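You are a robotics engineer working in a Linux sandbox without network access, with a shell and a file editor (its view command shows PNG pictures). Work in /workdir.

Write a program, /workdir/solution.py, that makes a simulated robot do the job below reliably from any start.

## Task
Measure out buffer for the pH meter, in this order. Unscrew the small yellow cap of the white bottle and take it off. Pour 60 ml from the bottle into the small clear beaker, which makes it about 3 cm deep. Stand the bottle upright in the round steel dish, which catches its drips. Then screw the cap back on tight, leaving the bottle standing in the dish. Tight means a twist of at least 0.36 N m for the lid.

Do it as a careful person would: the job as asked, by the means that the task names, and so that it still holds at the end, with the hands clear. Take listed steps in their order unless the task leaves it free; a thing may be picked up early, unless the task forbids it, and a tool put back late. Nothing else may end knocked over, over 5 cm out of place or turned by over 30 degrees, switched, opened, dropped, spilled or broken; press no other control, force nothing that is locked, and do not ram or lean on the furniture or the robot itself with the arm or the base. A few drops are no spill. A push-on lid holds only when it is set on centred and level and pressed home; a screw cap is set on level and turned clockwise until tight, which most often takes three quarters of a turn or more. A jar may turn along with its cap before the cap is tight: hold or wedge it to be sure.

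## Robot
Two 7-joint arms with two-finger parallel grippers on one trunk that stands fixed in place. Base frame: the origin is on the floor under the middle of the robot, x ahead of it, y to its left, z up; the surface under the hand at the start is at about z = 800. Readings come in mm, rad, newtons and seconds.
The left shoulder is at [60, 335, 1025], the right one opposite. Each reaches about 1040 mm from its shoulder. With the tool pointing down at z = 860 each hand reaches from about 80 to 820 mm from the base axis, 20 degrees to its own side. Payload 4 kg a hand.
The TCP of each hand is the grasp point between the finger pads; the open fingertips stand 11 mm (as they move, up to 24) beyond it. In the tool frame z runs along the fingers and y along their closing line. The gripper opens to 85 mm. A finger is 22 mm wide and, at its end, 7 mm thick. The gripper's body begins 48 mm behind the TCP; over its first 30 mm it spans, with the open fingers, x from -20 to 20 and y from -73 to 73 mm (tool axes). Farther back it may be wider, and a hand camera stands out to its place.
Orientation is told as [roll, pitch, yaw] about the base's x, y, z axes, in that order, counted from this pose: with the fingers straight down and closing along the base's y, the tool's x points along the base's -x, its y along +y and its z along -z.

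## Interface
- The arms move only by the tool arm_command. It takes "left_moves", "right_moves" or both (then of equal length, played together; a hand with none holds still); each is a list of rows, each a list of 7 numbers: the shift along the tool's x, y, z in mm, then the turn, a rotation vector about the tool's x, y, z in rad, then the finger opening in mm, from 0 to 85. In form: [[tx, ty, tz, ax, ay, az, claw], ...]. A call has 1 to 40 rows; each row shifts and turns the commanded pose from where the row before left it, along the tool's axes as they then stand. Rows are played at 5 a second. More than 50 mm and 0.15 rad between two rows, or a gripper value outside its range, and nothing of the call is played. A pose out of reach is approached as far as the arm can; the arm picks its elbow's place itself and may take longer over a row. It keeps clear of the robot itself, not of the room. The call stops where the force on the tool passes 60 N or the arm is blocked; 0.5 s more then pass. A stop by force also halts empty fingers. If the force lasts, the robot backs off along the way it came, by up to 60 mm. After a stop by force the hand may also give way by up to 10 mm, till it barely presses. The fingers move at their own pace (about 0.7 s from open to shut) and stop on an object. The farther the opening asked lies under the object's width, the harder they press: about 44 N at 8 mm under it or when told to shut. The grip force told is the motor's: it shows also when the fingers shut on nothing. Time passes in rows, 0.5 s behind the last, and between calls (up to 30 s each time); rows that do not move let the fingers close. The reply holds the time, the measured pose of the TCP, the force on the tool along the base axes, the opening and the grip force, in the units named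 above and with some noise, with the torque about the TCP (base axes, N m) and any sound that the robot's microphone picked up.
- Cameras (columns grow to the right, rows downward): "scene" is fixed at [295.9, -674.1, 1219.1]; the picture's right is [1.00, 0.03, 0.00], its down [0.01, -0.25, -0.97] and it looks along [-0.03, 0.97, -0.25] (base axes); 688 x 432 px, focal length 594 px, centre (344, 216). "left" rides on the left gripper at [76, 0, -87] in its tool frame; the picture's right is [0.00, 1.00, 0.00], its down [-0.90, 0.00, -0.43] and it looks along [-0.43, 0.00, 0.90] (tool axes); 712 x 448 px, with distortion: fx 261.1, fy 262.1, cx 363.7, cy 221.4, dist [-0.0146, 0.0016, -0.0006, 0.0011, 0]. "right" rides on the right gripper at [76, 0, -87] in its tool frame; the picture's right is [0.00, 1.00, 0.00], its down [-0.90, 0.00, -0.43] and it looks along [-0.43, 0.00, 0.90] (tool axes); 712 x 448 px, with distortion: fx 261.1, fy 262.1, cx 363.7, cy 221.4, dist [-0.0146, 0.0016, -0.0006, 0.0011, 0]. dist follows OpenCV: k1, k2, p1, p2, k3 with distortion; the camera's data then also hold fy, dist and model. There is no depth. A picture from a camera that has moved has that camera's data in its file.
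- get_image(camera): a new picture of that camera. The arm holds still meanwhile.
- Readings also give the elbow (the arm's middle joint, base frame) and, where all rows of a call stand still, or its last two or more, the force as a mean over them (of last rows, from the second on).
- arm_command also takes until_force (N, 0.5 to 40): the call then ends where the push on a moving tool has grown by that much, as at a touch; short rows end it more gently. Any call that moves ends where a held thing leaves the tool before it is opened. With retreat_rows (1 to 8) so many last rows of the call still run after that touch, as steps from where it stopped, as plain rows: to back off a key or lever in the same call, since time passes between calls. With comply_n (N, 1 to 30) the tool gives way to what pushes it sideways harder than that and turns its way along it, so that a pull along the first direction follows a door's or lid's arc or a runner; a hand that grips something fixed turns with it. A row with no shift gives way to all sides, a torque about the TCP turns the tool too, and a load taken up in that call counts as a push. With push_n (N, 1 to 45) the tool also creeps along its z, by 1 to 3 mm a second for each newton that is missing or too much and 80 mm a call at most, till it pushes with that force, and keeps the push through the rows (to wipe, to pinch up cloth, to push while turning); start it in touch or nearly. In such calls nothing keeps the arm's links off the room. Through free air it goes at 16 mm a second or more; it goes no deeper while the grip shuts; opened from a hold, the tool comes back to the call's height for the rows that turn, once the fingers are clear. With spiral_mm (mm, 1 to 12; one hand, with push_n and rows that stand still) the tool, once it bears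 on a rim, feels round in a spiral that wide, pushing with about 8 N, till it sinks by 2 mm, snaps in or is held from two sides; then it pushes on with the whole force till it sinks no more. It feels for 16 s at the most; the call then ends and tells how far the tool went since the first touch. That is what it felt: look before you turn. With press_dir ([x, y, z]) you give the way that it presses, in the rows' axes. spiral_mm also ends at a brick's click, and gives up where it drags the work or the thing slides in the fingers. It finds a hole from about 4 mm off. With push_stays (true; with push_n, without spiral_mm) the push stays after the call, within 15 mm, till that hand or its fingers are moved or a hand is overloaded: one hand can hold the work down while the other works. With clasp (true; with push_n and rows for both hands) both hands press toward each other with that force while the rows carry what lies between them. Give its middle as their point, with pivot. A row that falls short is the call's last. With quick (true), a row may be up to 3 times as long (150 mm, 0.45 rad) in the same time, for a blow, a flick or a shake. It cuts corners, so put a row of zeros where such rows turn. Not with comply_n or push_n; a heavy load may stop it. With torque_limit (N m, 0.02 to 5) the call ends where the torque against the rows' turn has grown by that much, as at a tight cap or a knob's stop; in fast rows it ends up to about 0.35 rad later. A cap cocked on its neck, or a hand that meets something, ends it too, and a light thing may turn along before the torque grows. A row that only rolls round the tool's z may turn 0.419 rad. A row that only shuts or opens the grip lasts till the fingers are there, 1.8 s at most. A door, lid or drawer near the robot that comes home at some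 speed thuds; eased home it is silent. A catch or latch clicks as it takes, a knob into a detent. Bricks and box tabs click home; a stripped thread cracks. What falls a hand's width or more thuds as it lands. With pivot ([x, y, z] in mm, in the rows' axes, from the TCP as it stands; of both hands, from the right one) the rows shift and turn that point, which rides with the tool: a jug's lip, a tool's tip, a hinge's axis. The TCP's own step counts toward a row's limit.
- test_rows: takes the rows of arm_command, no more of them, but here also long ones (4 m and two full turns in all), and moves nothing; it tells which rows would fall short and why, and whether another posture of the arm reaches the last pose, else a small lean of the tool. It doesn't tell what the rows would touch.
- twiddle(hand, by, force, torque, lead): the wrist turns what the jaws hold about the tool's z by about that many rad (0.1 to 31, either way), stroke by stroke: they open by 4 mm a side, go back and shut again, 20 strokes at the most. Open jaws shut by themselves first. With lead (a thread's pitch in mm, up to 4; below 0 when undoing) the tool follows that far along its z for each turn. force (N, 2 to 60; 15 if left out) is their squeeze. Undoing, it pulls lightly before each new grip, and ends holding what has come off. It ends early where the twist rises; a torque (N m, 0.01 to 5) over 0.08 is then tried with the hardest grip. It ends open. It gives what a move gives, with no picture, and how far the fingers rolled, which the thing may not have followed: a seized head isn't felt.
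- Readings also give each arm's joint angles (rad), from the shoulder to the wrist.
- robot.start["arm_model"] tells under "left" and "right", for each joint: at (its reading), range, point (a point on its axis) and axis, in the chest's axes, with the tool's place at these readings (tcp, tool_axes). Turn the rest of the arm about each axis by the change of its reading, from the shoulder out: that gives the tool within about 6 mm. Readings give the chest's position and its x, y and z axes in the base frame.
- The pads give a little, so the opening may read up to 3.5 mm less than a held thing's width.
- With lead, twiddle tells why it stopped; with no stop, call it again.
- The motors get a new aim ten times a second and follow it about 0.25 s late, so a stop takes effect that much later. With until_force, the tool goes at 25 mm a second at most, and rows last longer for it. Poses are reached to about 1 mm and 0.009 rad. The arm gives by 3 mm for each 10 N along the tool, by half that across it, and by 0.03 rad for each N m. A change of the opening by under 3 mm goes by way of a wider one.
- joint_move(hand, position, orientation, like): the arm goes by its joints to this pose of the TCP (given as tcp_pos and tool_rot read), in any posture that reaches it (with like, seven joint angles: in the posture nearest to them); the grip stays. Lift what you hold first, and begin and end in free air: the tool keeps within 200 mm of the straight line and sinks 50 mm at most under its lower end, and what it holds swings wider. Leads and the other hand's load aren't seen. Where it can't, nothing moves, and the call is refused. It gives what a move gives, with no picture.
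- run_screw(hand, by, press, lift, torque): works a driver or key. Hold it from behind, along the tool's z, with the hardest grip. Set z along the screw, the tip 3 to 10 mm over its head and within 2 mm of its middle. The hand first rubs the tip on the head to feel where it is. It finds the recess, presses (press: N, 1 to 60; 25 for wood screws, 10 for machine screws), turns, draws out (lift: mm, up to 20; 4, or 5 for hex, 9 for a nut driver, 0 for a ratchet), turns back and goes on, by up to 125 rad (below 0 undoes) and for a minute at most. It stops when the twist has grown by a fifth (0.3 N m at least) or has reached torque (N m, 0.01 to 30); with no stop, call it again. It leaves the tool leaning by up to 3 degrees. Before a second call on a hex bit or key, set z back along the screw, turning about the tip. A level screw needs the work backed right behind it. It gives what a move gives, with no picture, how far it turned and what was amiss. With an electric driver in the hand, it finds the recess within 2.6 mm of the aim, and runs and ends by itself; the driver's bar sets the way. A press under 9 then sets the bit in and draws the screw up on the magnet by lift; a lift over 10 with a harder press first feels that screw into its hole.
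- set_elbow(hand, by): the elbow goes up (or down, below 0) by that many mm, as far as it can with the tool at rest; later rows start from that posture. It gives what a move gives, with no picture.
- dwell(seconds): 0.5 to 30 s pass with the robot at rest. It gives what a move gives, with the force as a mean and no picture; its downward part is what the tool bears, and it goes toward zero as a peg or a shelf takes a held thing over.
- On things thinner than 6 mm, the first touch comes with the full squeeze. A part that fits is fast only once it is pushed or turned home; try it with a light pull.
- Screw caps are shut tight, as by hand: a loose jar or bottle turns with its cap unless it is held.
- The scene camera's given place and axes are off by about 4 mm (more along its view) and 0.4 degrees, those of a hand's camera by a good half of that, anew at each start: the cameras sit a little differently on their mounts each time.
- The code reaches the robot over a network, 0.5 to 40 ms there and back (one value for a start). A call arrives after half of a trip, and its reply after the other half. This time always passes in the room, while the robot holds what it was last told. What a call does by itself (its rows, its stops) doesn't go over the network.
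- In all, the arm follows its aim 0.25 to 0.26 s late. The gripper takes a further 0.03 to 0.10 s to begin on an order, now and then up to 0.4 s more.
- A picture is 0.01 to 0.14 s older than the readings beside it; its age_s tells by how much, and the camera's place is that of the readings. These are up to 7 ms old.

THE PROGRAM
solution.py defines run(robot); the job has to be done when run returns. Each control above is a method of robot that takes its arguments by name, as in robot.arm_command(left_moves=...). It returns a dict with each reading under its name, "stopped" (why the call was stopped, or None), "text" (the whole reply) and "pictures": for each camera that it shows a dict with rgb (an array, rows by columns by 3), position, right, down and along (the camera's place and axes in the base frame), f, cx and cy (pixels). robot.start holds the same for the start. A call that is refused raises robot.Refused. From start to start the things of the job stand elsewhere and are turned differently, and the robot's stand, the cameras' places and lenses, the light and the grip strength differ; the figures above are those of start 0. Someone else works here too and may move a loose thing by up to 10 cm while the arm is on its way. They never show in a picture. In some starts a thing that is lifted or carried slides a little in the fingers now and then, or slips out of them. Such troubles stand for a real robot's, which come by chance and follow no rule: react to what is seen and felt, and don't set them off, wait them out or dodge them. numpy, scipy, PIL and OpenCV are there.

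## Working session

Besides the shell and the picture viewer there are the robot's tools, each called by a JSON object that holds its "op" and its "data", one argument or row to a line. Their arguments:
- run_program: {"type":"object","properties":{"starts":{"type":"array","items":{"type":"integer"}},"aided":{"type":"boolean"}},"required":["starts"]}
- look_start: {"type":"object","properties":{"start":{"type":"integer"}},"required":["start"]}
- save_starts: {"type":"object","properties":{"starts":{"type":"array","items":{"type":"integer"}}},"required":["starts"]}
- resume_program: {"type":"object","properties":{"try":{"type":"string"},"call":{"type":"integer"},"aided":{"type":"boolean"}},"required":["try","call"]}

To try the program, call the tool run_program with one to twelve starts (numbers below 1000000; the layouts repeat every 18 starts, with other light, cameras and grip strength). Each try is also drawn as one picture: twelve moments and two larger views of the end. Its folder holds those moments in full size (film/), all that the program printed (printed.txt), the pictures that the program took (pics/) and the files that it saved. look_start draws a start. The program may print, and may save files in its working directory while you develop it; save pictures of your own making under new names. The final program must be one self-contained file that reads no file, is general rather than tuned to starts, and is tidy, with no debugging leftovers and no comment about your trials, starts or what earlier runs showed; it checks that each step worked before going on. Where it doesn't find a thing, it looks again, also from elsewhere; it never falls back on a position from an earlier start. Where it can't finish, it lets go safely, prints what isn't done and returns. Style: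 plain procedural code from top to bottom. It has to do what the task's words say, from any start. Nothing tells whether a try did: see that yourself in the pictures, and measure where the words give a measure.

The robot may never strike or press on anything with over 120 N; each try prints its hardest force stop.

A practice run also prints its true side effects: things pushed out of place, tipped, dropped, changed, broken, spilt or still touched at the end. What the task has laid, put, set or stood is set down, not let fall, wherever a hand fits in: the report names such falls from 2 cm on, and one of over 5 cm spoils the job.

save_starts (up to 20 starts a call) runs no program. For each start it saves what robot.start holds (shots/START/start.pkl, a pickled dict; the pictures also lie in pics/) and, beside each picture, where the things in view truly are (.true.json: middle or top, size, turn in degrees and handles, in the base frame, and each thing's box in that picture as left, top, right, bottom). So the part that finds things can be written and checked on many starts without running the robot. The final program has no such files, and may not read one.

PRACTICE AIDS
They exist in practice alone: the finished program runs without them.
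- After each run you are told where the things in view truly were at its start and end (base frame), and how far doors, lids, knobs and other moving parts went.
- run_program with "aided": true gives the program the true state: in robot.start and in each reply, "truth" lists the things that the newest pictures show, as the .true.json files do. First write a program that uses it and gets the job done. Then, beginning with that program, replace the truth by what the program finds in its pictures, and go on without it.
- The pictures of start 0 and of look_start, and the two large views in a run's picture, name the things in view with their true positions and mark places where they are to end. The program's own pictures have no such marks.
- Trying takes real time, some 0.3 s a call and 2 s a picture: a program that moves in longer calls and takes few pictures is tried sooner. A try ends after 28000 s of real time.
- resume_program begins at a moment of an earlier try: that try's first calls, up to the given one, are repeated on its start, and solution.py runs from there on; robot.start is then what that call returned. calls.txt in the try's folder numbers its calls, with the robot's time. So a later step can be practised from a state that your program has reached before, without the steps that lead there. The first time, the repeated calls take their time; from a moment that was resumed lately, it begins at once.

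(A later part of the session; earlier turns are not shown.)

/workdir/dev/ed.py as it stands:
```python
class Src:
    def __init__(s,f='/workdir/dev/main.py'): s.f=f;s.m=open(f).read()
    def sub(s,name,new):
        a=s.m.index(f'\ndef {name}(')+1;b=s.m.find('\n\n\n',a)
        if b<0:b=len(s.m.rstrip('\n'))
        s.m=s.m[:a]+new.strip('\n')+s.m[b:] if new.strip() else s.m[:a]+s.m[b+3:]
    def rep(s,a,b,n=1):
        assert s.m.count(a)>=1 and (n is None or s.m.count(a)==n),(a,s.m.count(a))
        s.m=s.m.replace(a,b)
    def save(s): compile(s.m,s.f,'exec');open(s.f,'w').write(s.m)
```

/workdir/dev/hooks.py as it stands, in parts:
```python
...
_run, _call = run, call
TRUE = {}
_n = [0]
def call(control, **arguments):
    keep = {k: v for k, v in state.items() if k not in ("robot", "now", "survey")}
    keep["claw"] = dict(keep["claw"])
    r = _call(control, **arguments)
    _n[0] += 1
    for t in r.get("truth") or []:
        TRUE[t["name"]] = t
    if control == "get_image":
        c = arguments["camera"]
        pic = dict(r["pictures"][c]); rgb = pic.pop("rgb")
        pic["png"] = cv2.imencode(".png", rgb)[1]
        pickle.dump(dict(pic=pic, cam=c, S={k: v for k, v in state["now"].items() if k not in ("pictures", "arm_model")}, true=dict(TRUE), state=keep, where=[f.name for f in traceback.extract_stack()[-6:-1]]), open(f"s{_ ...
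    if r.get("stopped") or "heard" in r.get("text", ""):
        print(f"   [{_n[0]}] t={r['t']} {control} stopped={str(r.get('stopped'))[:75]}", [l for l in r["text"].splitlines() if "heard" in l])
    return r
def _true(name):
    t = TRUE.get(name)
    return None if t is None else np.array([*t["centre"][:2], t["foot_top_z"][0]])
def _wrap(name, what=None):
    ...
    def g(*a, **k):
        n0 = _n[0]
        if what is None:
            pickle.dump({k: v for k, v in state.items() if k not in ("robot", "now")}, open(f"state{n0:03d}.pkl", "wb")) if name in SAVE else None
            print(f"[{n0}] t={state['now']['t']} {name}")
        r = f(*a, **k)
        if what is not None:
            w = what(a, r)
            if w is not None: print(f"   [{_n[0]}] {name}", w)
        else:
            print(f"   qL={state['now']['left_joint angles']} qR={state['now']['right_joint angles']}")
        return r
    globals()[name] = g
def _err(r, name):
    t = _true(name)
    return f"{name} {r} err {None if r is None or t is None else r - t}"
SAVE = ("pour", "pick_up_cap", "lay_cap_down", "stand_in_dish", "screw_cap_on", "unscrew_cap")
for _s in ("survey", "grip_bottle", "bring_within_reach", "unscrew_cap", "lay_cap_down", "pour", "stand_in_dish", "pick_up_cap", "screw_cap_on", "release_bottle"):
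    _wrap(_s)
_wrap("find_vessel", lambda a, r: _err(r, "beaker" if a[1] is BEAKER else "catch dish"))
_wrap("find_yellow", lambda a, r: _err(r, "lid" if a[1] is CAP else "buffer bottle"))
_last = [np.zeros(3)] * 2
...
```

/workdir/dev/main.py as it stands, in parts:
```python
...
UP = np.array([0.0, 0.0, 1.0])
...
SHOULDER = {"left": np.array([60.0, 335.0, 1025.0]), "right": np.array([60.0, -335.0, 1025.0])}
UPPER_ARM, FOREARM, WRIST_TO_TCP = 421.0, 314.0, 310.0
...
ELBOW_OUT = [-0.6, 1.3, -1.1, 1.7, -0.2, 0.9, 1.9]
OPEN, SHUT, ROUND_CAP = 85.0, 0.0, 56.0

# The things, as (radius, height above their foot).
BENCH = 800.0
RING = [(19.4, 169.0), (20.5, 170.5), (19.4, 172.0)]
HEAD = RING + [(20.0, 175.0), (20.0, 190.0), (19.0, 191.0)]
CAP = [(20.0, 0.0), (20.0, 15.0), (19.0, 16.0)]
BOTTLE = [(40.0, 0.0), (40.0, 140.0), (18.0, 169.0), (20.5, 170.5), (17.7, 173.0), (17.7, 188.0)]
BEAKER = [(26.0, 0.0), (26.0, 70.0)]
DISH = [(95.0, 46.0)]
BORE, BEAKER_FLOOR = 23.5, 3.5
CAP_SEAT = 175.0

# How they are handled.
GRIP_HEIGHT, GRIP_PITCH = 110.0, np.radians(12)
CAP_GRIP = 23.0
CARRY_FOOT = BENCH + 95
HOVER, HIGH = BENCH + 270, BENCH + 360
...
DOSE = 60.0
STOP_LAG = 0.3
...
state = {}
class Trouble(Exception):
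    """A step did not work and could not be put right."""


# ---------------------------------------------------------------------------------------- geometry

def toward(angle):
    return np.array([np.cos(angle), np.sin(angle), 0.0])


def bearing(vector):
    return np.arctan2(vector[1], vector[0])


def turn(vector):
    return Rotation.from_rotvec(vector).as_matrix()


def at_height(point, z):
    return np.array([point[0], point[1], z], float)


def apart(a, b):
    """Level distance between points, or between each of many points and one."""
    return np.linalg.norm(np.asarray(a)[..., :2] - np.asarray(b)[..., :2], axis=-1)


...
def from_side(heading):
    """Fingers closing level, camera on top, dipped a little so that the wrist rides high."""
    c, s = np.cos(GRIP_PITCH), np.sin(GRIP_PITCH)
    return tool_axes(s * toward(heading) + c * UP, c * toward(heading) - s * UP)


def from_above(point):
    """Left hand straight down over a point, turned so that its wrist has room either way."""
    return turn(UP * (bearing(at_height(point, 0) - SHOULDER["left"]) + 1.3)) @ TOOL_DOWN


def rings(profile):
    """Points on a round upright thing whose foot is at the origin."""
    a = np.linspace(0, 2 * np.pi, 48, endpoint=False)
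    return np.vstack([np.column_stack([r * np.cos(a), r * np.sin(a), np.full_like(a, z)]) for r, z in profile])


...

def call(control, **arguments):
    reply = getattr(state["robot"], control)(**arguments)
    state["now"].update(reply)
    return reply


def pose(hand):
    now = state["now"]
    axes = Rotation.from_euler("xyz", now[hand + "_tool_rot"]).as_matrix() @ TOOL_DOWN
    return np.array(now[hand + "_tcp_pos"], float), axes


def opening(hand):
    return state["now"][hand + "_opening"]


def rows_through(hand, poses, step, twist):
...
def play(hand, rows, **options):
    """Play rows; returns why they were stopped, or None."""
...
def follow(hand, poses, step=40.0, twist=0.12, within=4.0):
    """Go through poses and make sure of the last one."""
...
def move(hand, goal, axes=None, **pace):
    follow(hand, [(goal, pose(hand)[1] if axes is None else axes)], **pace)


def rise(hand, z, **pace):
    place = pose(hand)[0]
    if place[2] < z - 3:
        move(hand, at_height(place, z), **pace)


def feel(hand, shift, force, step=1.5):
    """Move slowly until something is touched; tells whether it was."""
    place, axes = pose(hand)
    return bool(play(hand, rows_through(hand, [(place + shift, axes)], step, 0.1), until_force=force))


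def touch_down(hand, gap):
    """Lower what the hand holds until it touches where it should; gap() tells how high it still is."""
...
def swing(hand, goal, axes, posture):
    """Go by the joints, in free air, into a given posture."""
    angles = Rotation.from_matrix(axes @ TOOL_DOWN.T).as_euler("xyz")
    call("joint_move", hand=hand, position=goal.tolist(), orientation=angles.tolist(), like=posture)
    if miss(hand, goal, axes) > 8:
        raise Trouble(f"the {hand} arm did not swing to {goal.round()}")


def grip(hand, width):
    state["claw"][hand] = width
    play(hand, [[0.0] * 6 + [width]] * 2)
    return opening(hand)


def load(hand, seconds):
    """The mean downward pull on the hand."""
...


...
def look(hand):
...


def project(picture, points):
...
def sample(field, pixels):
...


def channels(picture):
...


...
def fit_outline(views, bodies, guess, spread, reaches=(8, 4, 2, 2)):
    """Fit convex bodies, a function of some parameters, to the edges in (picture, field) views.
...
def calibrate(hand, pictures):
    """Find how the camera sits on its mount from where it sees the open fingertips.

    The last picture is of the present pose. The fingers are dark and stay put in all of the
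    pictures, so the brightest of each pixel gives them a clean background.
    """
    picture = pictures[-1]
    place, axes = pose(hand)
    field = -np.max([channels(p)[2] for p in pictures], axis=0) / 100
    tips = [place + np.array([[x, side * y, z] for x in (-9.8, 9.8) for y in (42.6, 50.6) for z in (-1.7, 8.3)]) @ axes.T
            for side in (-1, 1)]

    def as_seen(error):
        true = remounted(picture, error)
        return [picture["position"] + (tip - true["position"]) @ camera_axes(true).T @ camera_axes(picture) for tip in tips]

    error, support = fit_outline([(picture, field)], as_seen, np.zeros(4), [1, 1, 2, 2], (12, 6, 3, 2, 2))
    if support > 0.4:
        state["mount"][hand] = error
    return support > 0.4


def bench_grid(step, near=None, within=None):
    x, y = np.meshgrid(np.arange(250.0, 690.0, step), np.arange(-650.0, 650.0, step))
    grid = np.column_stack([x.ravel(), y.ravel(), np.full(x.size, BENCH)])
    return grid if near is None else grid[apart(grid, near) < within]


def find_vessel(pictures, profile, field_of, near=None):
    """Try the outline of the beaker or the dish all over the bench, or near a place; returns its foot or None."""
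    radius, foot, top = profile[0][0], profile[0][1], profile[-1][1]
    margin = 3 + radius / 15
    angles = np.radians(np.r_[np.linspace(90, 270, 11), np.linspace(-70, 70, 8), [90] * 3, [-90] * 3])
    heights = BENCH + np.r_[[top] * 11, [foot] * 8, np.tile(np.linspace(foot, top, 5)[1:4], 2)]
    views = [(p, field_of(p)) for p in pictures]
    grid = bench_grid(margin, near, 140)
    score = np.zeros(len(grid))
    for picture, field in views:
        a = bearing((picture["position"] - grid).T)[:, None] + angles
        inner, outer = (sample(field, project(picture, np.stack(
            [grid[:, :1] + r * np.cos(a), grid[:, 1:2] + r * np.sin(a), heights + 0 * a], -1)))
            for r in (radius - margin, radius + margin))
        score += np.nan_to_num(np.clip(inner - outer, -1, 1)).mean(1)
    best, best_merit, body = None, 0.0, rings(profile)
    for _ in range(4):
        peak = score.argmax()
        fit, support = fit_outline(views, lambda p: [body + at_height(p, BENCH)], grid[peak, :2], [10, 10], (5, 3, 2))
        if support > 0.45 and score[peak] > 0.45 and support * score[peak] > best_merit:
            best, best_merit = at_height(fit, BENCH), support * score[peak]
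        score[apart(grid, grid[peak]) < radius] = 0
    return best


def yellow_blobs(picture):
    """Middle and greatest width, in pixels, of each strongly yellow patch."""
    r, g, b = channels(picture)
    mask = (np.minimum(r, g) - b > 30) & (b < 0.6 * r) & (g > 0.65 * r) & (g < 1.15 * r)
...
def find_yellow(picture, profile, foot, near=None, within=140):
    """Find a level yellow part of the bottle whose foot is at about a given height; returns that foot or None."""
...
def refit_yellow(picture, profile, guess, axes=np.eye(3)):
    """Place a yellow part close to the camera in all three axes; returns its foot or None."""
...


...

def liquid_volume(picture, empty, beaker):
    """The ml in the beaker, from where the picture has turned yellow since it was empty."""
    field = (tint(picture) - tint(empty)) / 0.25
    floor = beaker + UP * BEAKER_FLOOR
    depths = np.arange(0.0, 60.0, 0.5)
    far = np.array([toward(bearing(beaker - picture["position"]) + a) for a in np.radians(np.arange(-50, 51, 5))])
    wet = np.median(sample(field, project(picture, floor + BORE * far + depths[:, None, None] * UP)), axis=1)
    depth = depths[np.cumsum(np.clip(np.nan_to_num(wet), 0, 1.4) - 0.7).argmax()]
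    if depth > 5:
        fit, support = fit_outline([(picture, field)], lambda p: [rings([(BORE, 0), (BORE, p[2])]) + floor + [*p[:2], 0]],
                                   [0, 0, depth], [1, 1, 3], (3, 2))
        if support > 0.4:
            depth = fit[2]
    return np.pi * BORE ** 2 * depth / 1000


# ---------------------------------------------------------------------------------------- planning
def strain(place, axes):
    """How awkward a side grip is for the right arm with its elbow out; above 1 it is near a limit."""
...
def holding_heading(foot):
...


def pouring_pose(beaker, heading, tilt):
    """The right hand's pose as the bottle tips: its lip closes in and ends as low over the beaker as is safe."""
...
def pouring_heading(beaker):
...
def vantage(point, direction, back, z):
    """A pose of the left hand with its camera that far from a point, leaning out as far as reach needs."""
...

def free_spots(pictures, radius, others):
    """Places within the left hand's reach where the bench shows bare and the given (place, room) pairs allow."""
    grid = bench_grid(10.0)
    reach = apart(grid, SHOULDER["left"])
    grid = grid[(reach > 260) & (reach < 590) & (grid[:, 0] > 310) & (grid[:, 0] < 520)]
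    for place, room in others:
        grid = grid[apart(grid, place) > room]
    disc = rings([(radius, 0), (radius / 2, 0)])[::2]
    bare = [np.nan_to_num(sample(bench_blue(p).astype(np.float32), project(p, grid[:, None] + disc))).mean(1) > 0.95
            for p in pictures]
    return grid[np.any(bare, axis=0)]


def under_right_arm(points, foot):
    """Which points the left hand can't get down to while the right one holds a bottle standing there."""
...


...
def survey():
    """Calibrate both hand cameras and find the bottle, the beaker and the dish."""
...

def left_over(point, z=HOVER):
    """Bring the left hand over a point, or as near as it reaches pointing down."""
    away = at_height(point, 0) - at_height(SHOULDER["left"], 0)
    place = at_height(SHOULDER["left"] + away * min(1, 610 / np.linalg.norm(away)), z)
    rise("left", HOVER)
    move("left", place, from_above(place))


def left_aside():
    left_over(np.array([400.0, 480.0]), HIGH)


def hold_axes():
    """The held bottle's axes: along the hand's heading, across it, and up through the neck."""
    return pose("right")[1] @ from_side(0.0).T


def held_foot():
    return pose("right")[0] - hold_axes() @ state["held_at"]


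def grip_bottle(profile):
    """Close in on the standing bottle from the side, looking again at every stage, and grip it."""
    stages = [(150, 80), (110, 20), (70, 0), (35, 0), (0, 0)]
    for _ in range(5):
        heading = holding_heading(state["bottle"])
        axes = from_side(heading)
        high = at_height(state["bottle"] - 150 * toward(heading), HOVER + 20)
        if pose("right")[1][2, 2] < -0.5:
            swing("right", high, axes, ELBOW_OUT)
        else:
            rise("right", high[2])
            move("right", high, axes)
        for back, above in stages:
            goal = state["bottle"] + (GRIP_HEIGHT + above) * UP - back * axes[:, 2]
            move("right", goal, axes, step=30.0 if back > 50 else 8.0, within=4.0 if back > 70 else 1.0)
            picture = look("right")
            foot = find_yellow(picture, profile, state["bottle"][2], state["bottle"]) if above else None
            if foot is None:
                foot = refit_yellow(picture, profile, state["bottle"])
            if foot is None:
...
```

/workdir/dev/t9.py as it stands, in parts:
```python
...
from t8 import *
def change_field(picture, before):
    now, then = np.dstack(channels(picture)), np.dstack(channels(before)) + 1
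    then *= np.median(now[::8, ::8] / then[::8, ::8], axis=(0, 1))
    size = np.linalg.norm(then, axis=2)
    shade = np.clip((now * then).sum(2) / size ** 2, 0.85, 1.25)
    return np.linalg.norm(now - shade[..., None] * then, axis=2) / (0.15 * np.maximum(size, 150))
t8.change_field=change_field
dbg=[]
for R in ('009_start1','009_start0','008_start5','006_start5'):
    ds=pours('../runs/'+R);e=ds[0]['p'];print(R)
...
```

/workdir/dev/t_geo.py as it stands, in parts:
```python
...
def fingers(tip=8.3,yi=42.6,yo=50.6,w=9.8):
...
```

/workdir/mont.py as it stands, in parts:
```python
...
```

View /workdir/pics/m.png

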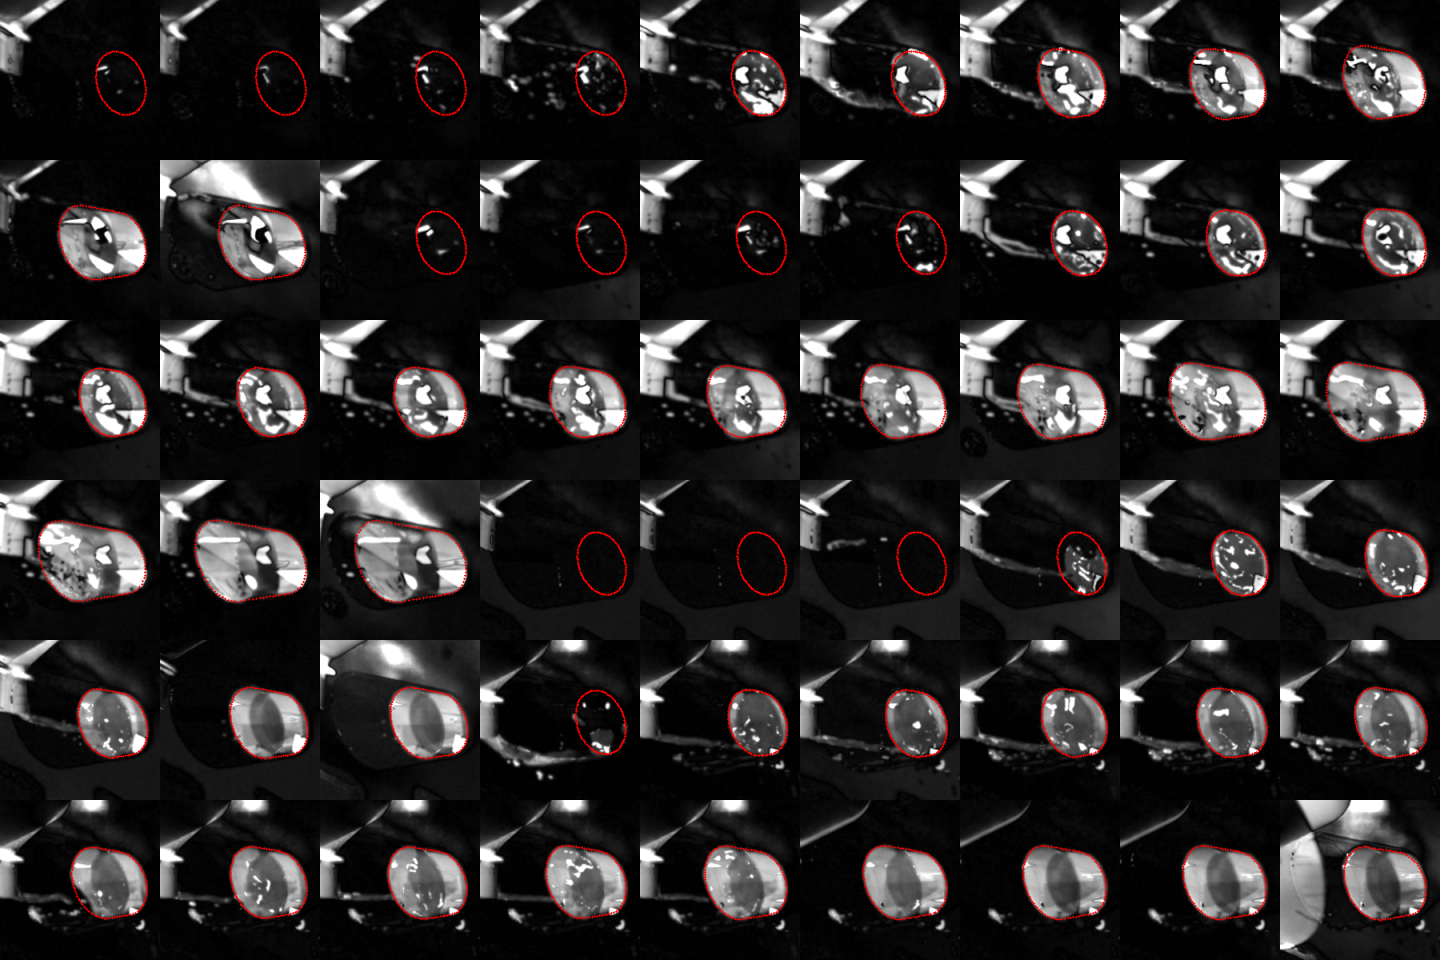

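```bash
cd /workdir/dev && python3 - <<'E'
from ed import Src
s=Src()
s.rep("BEAKER = [(26.0, 0.0), (26.0, 70.0)]","BEAKER = [(26.0, 0.0), (26.0, 71.0)]")
s.rep('''    """A step did not work and could not be put right."""
''','''    """A step did not work and could not be put right."""


class Slip(Trouble):
    """The bottle or the cap has left the fingers."""
''')
s.sub('call','''
def call(control, **arguments):
    reply = getattr(state["robot"], control)(**arguments)
    state["now"].update(reply)
    if "left the tool" in (reply.get("stopped") or ""):
        raise Slip(reply["stopped"])
    return reply
''')
s.rep("np.arange(-650.0, 650.0, step)","np.arange(-650.0, 750.0, step)")
s.rep('''        score[apart(grid, grid[peak]) < radius] = 0
    return best
''','''        score[apart(grid, grid[peak]) < radius] = 0
    if best is None and near is not None:
        fit, support = fit_outline(views, lambda p: [body + at_height(p, BENCH)], near[:2], [10, 10], (3, 2))
        if support > 0.35 and apart(fit, near) < 4:
            return near
    return best
''')
s.sub('tint','''
def change_field(picture, before):
    """How much each pixel has changed, beyond what exposure and a shifting shadow explain."""
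    now, then = np.dstack(channels(picture)), np.dstack(channels(before)) + 1
    then *= np.median(now[::8, ::8] / then[::8, ::8], axis=(0, 1))
    size = np.linalg.norm(then, axis=2)
    shade = np.clip((now * then).sum(2) / size ** 2, 0.85, 1.25)
    return np.linalg.norm(now - shade[..., None] * then, axis=2) / (0.15 * np.maximum(size, 150))
''')
s.sub('liquid_volume','''
def liquid_volume(picture, empty, beaker):
    """The ml in the beaker, from how far up its far wall the picture has changed since it was empty."""
    field = change_field(picture, empty)
    floor = beaker + UP * BEAKER_FLOOR
    depths = np.arange(0.0, 60.0, 0.5)
    far = np.array([toward(bearing(beaker - picture["position"]) + a) for a in np.radians(np.arange(-55, 56, 5))])
    wet = np.median(sample(field, project(picture, floor + BORE * far + depths[:, None, None] * UP)), axis=1)
    depth = depths[np.cumsum(np.clip(np.nan_to_num(wet), 0, 0.9) - 0.45).argmax()]
    if depth > 2:
        fit, support = fit_outline([(picture, field)], lambda p: [rings([(BORE, 0), (BORE, p[2])]) + floor + [*p[:2], 0]],
                                   [0, 0, depth], [1, 1, 3], (3, 2))
        if support > 0.4:
            depth = fit[2]
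    return np.pi * BORE ** 2 * depth / 1000
''')
a=s.m.index('def left_over(')
s.m=s.m[:a]+'''def left_over(point, z=HOVER):
    """Bring the left hand over a point, or as near as it reaches pointing down."""
    away = at_height(point, 0) - at_height(SHOULDER["left"], 0)
    reach = np.sqrt(710 ** 2 - (z + WRIST_TO_TCP - SHOULDER["left"][2]) ** 2)
    place = at_height(SHOULDER["left"] + away * min(1, reach / np.linalg.norm(away)), z)
    rise("left", HOVER)
    move("left", place, from_above(place))


def left_aside():
    left_over(LEFT_REST, HIGH)


def locate(thing, profile, field_of):
    """Look afresh at the beaker or the dish from above, from one place after another until it shows."""
    for shift in ([0, 60, 0], [-40, 130, 0], [70, 0, 0]):
        left_over(state[thing] + shift, HIGH)
        picture = look("left")
        foot = find_vessel([picture], profile, field_of, state[thing])
        if foot is not None:
            state[thing] = foot
            return
    raise Trouble(f"the {thing} was not found again")


def search(profile, near):
    """Look from above for the bottle's top or the cap, first near a place and then all over the bench."""
    for station in (near, near + [-40, 120, 0], [400, 350], [420, 80], [330, -150], [380, 600]):
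        left_over(station, HIGH)
        foot = find_yellow(look("left"), profile, BENCH)
        if foot is not None:
            return foot
    return None


# The bottle.

def bottle_top():
    return HEAD if state["capped"] else RING


def hold_axes():
    """The held bottle's axes: along the hand's heading, across it, and up through the neck."""
    return pose("right")[1] @ from_side(0.0).T


def held_foot():
    return pose("right")[0] - hold_axes() @ state["held_at"]


def check_hold():
    """See where the right TCP is on the bottle now, as the bottle may have slid in the fingers."""
    if opening("right") < 60:
        raise Slip("the bottle has left the fingers")
    for _ in range(2):
        foot = refit_yellow(look("right"), bottle_top(), held_foot(), hold_axes())
        if foot is not None:
            state["held_at"] = (pose("right")[0] - foot) @ hold_axes() * [1, 0, 1]
            return
    raise Trouble("the bottle is not where it should be in the hand")


def close_on_bottle():
    if not 74 < grip("right", SHUT) < 82:
        grip("right", OPEN)
        return False
    state.update(holding=True, held_at=GRIP_HEIGHT * UP)
    check_hold()
    state["bottle"] = held_foot()
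    return True


def grip_bottle():
    """Close in on the standing bottle from the side, looking again at every stage, and grip it."""
    for _ in range(6):
        left_aside()
        heading = holding_heading(state["bottle"])
        axes = from_side(heading)
        high = at_height(state["bottle"] - 150 * toward(heading), HOVER + 20)
        if pose("right")[1][2, 2] < -0.5:
            swing("right", high, axes, ELBOW_OUT)
        else:
            rise("right", high[2])
            move("right", high, axes)
        for back, above in ((150, 80), (110, 20), (70, 0), (35, 0), (0, 0)):
            goal = state["bottle"] + (GRIP_HEIGHT + above) * UP - back * axes[:, 2]
            move("right", goal, axes, step=30.0 if back > 50 else 8.0, within=4.0 if back > 70 else 1.0)
            picture = look("right")
            foot = find_yellow(picture, bottle_top(), state["bottle"][2], state["bottle"]) if above else None
            if foot is None:
                foot = refit_yellow(picture, bottle_top(), state["bottle"])
            if foot is None:
                break
            moved, state["bottle"] = apart(foot, state["bottle"]), at_height(foot, state["bottle"][2])
            if moved > (30 if above else 8 if back > 50 else 3):
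                break
        else:
            if close_on_bottle():
                return
        if back < 110:
            move("right", pose("right")[0] - (110 - back) * axes[:, 2], step=15.0)
        if foot is None:
            find_bottle()
    raise Trouble("the bottle could not be gripped")


def find_bottle():
    rise("right", HOVER - 40)
    foot = search(bottle_top(), state["bottle"])
    if foot is None:
        raise Trouble("the bottle was not found standing anywhere")
    state["bottle"] = foot


def carry_bottle(foot, heading):
    rise("right", CARRY_FOOT + state["held_at"][2], step=15.0)
    check_hold()
    place = at_height(foot, CARRY_FOOT) + turn(UP * heading) @ state["held_at"]
    move("right", place, from_side(heading), step=25.0, twist=0.08)


def stand_bottle(floor):
    """Lower the carried bottle onto a floor, let it settle upright and take hold again; tells whether it got there."""
    def gap():
        check_hold()
        return held_foot()[2] - floor

    above = pose("right")[0]
    if not touch_down("right", gap):
        move("right", above, step=15.0)
        return False
    grip("right", OPEN)
    state.update(holding=False, bottle=held_foot())
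    foot = refit_yellow(look("right"), bottle_top(), state["bottle"])
    if foot is not None:
        move("right", foot + GRIP_HEIGHT * UP, step=5.0, within=1.5)
    if foot is None or not close_on_bottle():
        raise Trouble("the bottle does not stand upright between the fingers")
    return True


def stand_on_bench():
    """Stand the held bottle on the nearest bare spot that the left hand reaches."""
    spots = free_spots(55, [(state["beaker"], 130), (state["dish"], 190)])
    for _ in range(3):
        if not len(spots):
            break
        spot = spots[apart(spots, held_foot()).argmin()]
        carry_bottle(spot, holding_heading(spot))
        if stand_bottle(BENCH):
            return
        spots = spots[apart(spots, spot) > 90]
    raise Trouble("there is no free place for the bottle within the left hand's reach")


def release_bottle():
    grip("right", OPEN)
    state["holding"] = False
    place, axes = pose("right")
    move("right", place - 100 * axes[:, 2], step=12.0)
    rise("right", HOVER)


# The cap.

def holds_cap():
    return state["claw"]["left"] == SHUT and 35 < opening("left") < 42


def held_cap():
    """Where the foot of the cap in the left hand is."""
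    foot = refit_yellow(look("left"), CAP, pose("left")[0] - (CAP_GRIP - 4) * UP) if holds_cap() else None
    if foot is None:
        raise Slip("the cap has left the fingers")
    return foot


def lay_cap_down():
    """Set the cap on a bare spot that the right arm will leave open."""
    spots = free_spots(35, [(state["beaker"], 240), (state["dish"], 165)])
    spots = spots[~under_right_arm(spots, held_foot())]
    if not len(spots):
        raise Trouble("there is no free place for the cap")
    place, axes = pose("left")
    spot = spots[(apart(spots, place) + 1000 * under_right_arm(spots, state["dish"])).argmin()]
    state["cap"] = at_height(place + spot, 2 * BENCH) / 2
    axes = turn(UP * np.clip(state["now"]["left_joint angles"][6] - WRIST_MIDDLE, -1, 1)) @ axes
    follow("left", [(at_height(place, max(place[2], BENCH + 120)), pose("left")[1]),
                    (at_height(spot, max(place[2], BENCH + 120)), axes), (at_height(spot, BENCH + 55), axes)])
    state["cap"] = spot
    if not touch_down("left", lambda: min(held_cap()[2], pose("left")[0][2] - FINGERTIP) - BENCH):
        raise Trouble("the cap could not be set down")
    grip("left", ROUND_CAP)
    state["cap_loose"] = False
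    rise("left", HOVER)
    unwind_wrist()


def unwind_wrist():
    excess = state["now"]["left_joint angles"][6] - WRIST_MIDDLE
    count = int(abs(excess) / 0.4) + 1
    play("left", [[0.0] * 5 + [-excess / count, state["claw"]["left"]]] * count)
    print("unwound", excess, state["now"]["left_joint angles"])


def pick_up_cap():
    """Close in on the lying cap from above until two looks agree, and grip it; tells whether that worked."""
    left_over(state["cap"])
    grip("left", ROUND_CAP)
    for z in (HOVER, BENCH + 120, BENCH + 65, BENCH + 65, BENCH + 65):
        if under_right_arm(state["cap"], held_foot()):
            break
        move("left", at_height(state["cap"], z), within=1.5)
        foot = find_yellow(look("left"), CAP, state["cap"][2], state["cap"])
        if foot is None:
            break
        moved, state["cap"] = apart(foot, state["cap"]), foot
        if z < BENCH + 100 and moved < 2.5:
            if not feel("left", foot + CAP_GRIP * UP - pose("left")[0], 8.0, step=5.0):
                grip("left", SHUT)
                state["cap_loose"] = True
            break
    if not holds_cap():
        grip("left", ROUND_CAP)
        rise("left", HOVER)
    return holds_cap()


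def fetch_cap():
    """Take the bottle out of the way, find the cap and lay it where it is easy to get at."""
    grip("left", ROUND_CAP)
    rise("left", HIGH)
    unwind_wrist()
    carry_bottle(RIGHT_REST, holding_heading(RIGHT_REST))
    for _ in range(3):
        foot = search(CAP, state["cap"])
        if foot is None:
            break
        state["cap"] = foot + UP * DISH_FLOOR * (apart(foot, state["dish"]) < 70)
        if pick_up_cap():
            lay_cap_down()
            return
    raise Trouble("the cap could not be fetched")


# The job.

def unscrew_cap():
    if not state["capped"]:
        return
    if apart(held_foot(), SHOULDER["left"]) > 605:
        stand_on_bench()
    left_over(state["bottle"])
    foot = find_yellow(look("left"), HEAD, state["bottle"][2], state["bottle"], 15)
    middle = state["bottle"] if foot is None else (state["bottle"] + foot) / 2
    grip("left", ROUND_CAP)
    move("left", middle + (CAP_SEAT + CAP_GRIP) * UP, step=15.0, within=1.0)
    print("before", pose("left")[0])
    for _ in range(3):
        reply = call("twiddle", hand="left", by=-12, force=40, lead=-3)
        print([l for l in reply["text"].splitlines() if not l.startswith(("right", "chest"))])
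        if "come off" in reply["text"]:
            break
    else:
        raise Trouble("the cap does not come off")
    look("right")
    state["claw"]["left"] = SHUT
    state.update(capped=False, cap_loose=True, cap=at_height(middle, BENCH))
    rise("left", state["bottle"][2] + BOTTLE[-1][1] + FINGERTIP + 25, step=8.0)
    held_cap()
    lay_cap_down()


def tilt_bottle(tilt):
    tilts = np.linspace(state["tilt"], tilt, int(abs(tilt - state["tilt"]) / 0.08) + 2)[1:]
    state["tilt"] = max(state["tilt"], tilt)
    follow("right", [pouring_pose(state["beaker"], state["heading"], t) for t in tilts], step=20.0, twist=0.09)
    state["tilt"] = tilt


def nod_bottle(tilt):
    """Change the tilt by a little, at once."""
    state["tilt"] = tilt
    stopped = play("right", rows_through("right", [pouring_pose(state["beaker"], state["heading"], tilt)], 30.0, 0.14))
    if stopped:
        raise Trouble(f"the bottle was stopped while pouring: {stopped}")


def get_ready_to_pour():
    """Bring the left camera beside the beaker and the lip over it, short of pouring; returns the view of it."""
    for attempt in range(4):
        rise("left", HIGH)
        planned = state["beaker"]
        heading = state["heading"] = pouring_heading(planned)
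        carry_bottle(pouring_pose(planned, heading, 0.0)[0] - turn(UP * heading) @ state["held_at"], heading)
        print("full", load("right", 10))
        if attempt:
            locate("beaker", BEAKER, glass_field)
            if apart(state["beaker"], planned) > 20:
                continue
        follow("left", [vantage(planned, heading + 0.25, 220, HIGH + 70), vantage(planned, heading + 0.25, 150, BENCH + 195)])
        for tilt in np.radians([0, 25, 50, 68, 75]):
            if tilt:
                check_hold()
                tilt_bottle(tilt)
            picture = look("left")
            foot = find_vessel([picture], BEAKER, glass_field, state["beaker"])
            if foot is None or apart(foot, planned) > 20:
                break
            moved, state["beaker"] = apart(foot, state["beaker"]), foot
        else:
            if moved < 4:
                return picture
        tilt_bottle(0.0)
        if foot is not None:
            state["beaker"] = foot
    raise Trouble("the beaker could not be kept in view under the bottle")


def let_run(empty, tilt):
    """Tilt on for a steady, tapering stream and tip back as the dose is reached; returns the last tilt."""
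    times, levels = [], []
    while tilt < np.radians(100):
        check_hold()
        nod_bottle(tilt)
        picture = look("left")
        taken = time.process_time() - picture["age_s"]
        level = liquid_volume(picture, empty, state["beaker"])
        print("pour", round(state["now"]["t"], 2), round(np.degrees(tilt), 1), round(level, 1))
        if level < 5 and not levels:
            tilt += np.radians(1.0)
            continue
        times, levels = times[-2:] + [state["now"]["t"] - picture["age_s"]], levels[-2:] + [level]
        flow = (level - levels[0]) / max(times[-1] - times[0], 0.1)
        wait = (DOSE - level) / max(flow, 4.0) - (time.process_time() - taken) - STOP_LAG
        print("     ", round(flow, 1), round(wait, 2))
        if wait < 0.8:
            time.sleep(max(wait, 0.0))
            break
        if len(levels) > 1 and flow < 3.5 + (DOSE - level) / 7:
            tilt += np.radians(0.4)
    nod_bottle(tilt - 0.13)
    return tilt


def pour():
    if state["poured"]:
        return
    empty = get_ready_to_pour()
    tilt = np.radians(78)
    for _ in range(4):
        tilt = let_run(empty, tilt) + np.radians(0.2)
        call("dwell", seconds=1.0)
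        state["poured"] = liquid_volume(look("left"), empty, state["beaker"])
        print("poured", state["poured"])
        if state["poured"] > DOSE - 3:
            break
    tilt_bottle(0.0)
    print("weighed", (4.648 - load("right", 20)) / 0.00981, "seen", liquid_volume(look("left"), empty, state["beaker"]))


def stand_in_dish():
    rise("left", HIGH)
    for _ in range(4):
        heading = holding_heading(state["dish"])
        left_over(state["dish"] + [0, 60, 0], HIGH)
        carry_bottle(state["dish"] - 170 * toward(heading), heading)
        locate("dish", DISH, steel_field)
        carry_bottle(state["dish"], holding_heading(state["dish"]))
        foot = find_vessel([look("left")], DISH, steel_field, state["dish"])
        if foot is not None and apart(foot, state["dish"]) > 15:
            state["dish"] = foot
        elif stand_bottle(BENCH + DISH_FLOOR):
            return
    raise Trouble("the bottle could not be stood in the dish")


def screw_cap_on():
    seat = state["bottle"] + (CAP_SEAT + CAP_GRIP) * UP
    clear = seat[2] + 35
    place, axes = pose("left")
    state["cap"] = at_height(place + seat, 2 * BENCH) / 2
    follow("left", [(at_height(place, clear), axes), (at_height(seat, clear), from_above(seat))], within=1.5)
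    print("cap in hand", held_cap() - pose("left")[0])
    move("left", seat + 18 * UP, step=15.0, within=0.7)
    look("left"), look("right")
    feel("left", -24 * UP, 4.0, step=1.0)
    print("cap touches at", pose("left")[0] - seat, state["now"]["left_ft_force"])
    look("right")
    for _ in range(3):
        reply = call("twiddle", hand="left", by=12, force=30, torque=0.55, lead=3)
        print([l for l in reply["text"].splitlines() if not l.startswith(("right", "chest"))])
        print("cap now at", pose("left")[0] - seat)
        break
    grip("left", ROUND_CAP)
    state.update(capped=True, cap_loose=False)
    rise("left", HOVER)
    look("right")


def close_bottle():
    for _ in range(3):
        stand_in_dish()
        if pick_up_cap():
            screw_cap_on()
            return
        fetch_cap()
    raise Trouble("the cap could not be picked up")


def recover():
    """Get back whatever has slipped from the fingers."""
    if state["holding"] and opening("right") < 60:
        state.update(holding=False, tilt=0.0, bottle=at_height(pose("right")[0], BENCH))
        grip("right", OPEN)
        rise("right", HOVER)
        find_bottle()
        grip_bottle()
    if state["cap_loose"]:
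        fetch_cap()


def run(robot):
    state.clear()
    state.update(robot=robot, now=dict(robot.start), claw={"left": OPEN, "right": OPEN},
                 mount={"left": np.zeros(4), "right": np.zeros(4)},
                 holding=False, tilt=0.0, capped=True, cap_loose=False, poured=0.0)
    survey()
    grip_bottle()
    for step in (unscrew_cap, pour, close_bottle):
        for attempt in range(4):
            try:
                if attempt:
                    recover()
                step()
                break
            except Slip as slip:
                print("SLIP", slip)
    release_bottle()
'''
s.rep("def free_spots(pictures, radius, others):","def free_spots(radius, others):")
s.rep("            for p in pictures]\n    return grid[np.any","            for p in state[\"survey\"]]\n    return grid[np.any")
s.rep("CAP_SEAT = 175.0\n","CAP_SEAT, DISH_FLOOR = 175.0, 4.0\n")
s.rep("OPEN, SHUT, ROUND_CAP = 85.0, 0.0, 56.0\n","OPEN, SHUT, ROUND_CAP = 85.0, 0.0, 56.0\nFINGERTIP, WRIST_MIDDLE = 20.0, 1.8\nLEFT_REST, RIGHT_REST = np.array([400.0, 480.0, BENCH]), np.array([380.0, -410.0, BENCH])\n")
s.save()
h=Src('hooks.py')
h.rep('''("survey", "grip_bottle", "bring_within_reach", "unscrew_cap", "lay_cap_down", "pour", "stand_in_dish", "pick_up_cap", "screw_cap_on", "release_bottle")''','''("survey", "grip_bottle", "stand_on_bench", "unscrew_cap", "lay_cap_down", "pour", "stand_in_dish", "pick_up_cap", "screw_cap_on", "release_bottle", "recover", "fetch_cap")''')
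h.rep('''            print(f"   qL={state['now']['left_joint angles']} qR={state['now']['right_joint angles']}")\n''','''            pass\n''')
h.rep('''    for t in r.get("truth") or []:
        TRUE[t["name"]] = t
    if control''','''    for t in r.get("truth") or []:
        o = TRUE.get(t["name"])
        if o and (t["name"] in ("beaker", "catch dish") or (t["name"] == "buffer bottle" and not state["holding"])) and np.abs(np.subtract(o["centre"], t["centre"])).max() > 4:
            print(f"   [{_n[0]}] MOVED", t["name"], o["centre"], t["centre"], "L", state["now"]["left_tcp_pos"], "R", state["now"]["right_tcp_pos"])
        TRUE[t["name"]] = t
    if control''')
h.rep('''    r = _call(control, **arguments)
    _n[0] += 1
''','''    _n[0] += 1
    try:
        r = _call(control, **arguments)
    except Slip:
        print(f"   [{_n[0]}] slip at", state["now"]["t"], "L", state["now"]["left_tcp_pos"], "R", state["now"]["right_tcp_pos"], state["now"]["text"][-300:])
        raise
''')
h.rep('''_wrap("find_vessel", lambda a, r: _err(r, "beaker" if a[1] is BEAKER else "catch dish"))
_wrap("find_yellow", lambda a, r: _err(r, "lid" if a[1] is CAP else "buffer bottle"))''','''def _big(r, name, lim):
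    t = _true(name)
    if r is None or t is None or np.abs(r - t).max() > lim:
        return _err(r, name)
_wrap("find_vessel", lambda a, r: _big(r, "beaker" if a[1] is BEAKER else "catch dish", 3))
_wrap("find_yellow", lambda a, r: _big(r, "lid" if a[1] is CAP else "buffer bottle", 3 if "survey" in state else 7) if r is not None or "survey" in state else None)
_wrap("held_cap", lambda a, r: f"{(r - pose('left')[0]) @ pose('left')[1]} tilt {TRUE.get('lid', {}).get('tilt')}")''')
h.save()
E
cat > t10.py <<'E'
from D import *
from main import *
import json
print(np.degrees(holding_heading(RIGHT_REST)), strain(at_height(RIGHT_REST,1005),from_side(holding_heading(RIGHT_REST))))
for R in ('009_start0','009_start1','009_start2'):
    st=pickle.load(open(sorted(glob.glob(f'../runs/{R}/state*.pkl'))[0],'rb'));state.update(st)
    spots=free_spots(35,[(state["beaker"], 240), (state["dish"], 165)]);n=len(spots)
    spots=spots[~under_right_arm(spots,state['bottle'])]
    good=spots[~under_right_arm(spots,state['dish'])]
    print(R,n,len(spots),len(good),good[apart(good,state['bottle']).argmin()] if len(good) else None,np.degrees(holding_heading(state['dish'])))
E
python3 t10.py
```

```text
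Traceback (most recent call last):
  File "/workdir/dev/t10.py", line 1, in <module>
    from D import *
  File "/workdir/dev/D.py", line 4, in <module>
    import main as M
  File "/workdir/dev/main.py", line 24, in <module>
    LEFT_REST, RIGHT_REST = np.array([400.0, 480.0, BENCH]), np.array([380.0, -410.0, BENCH])
                                                    ^^^^^
NameError: name 'BENCH' is not defined
```

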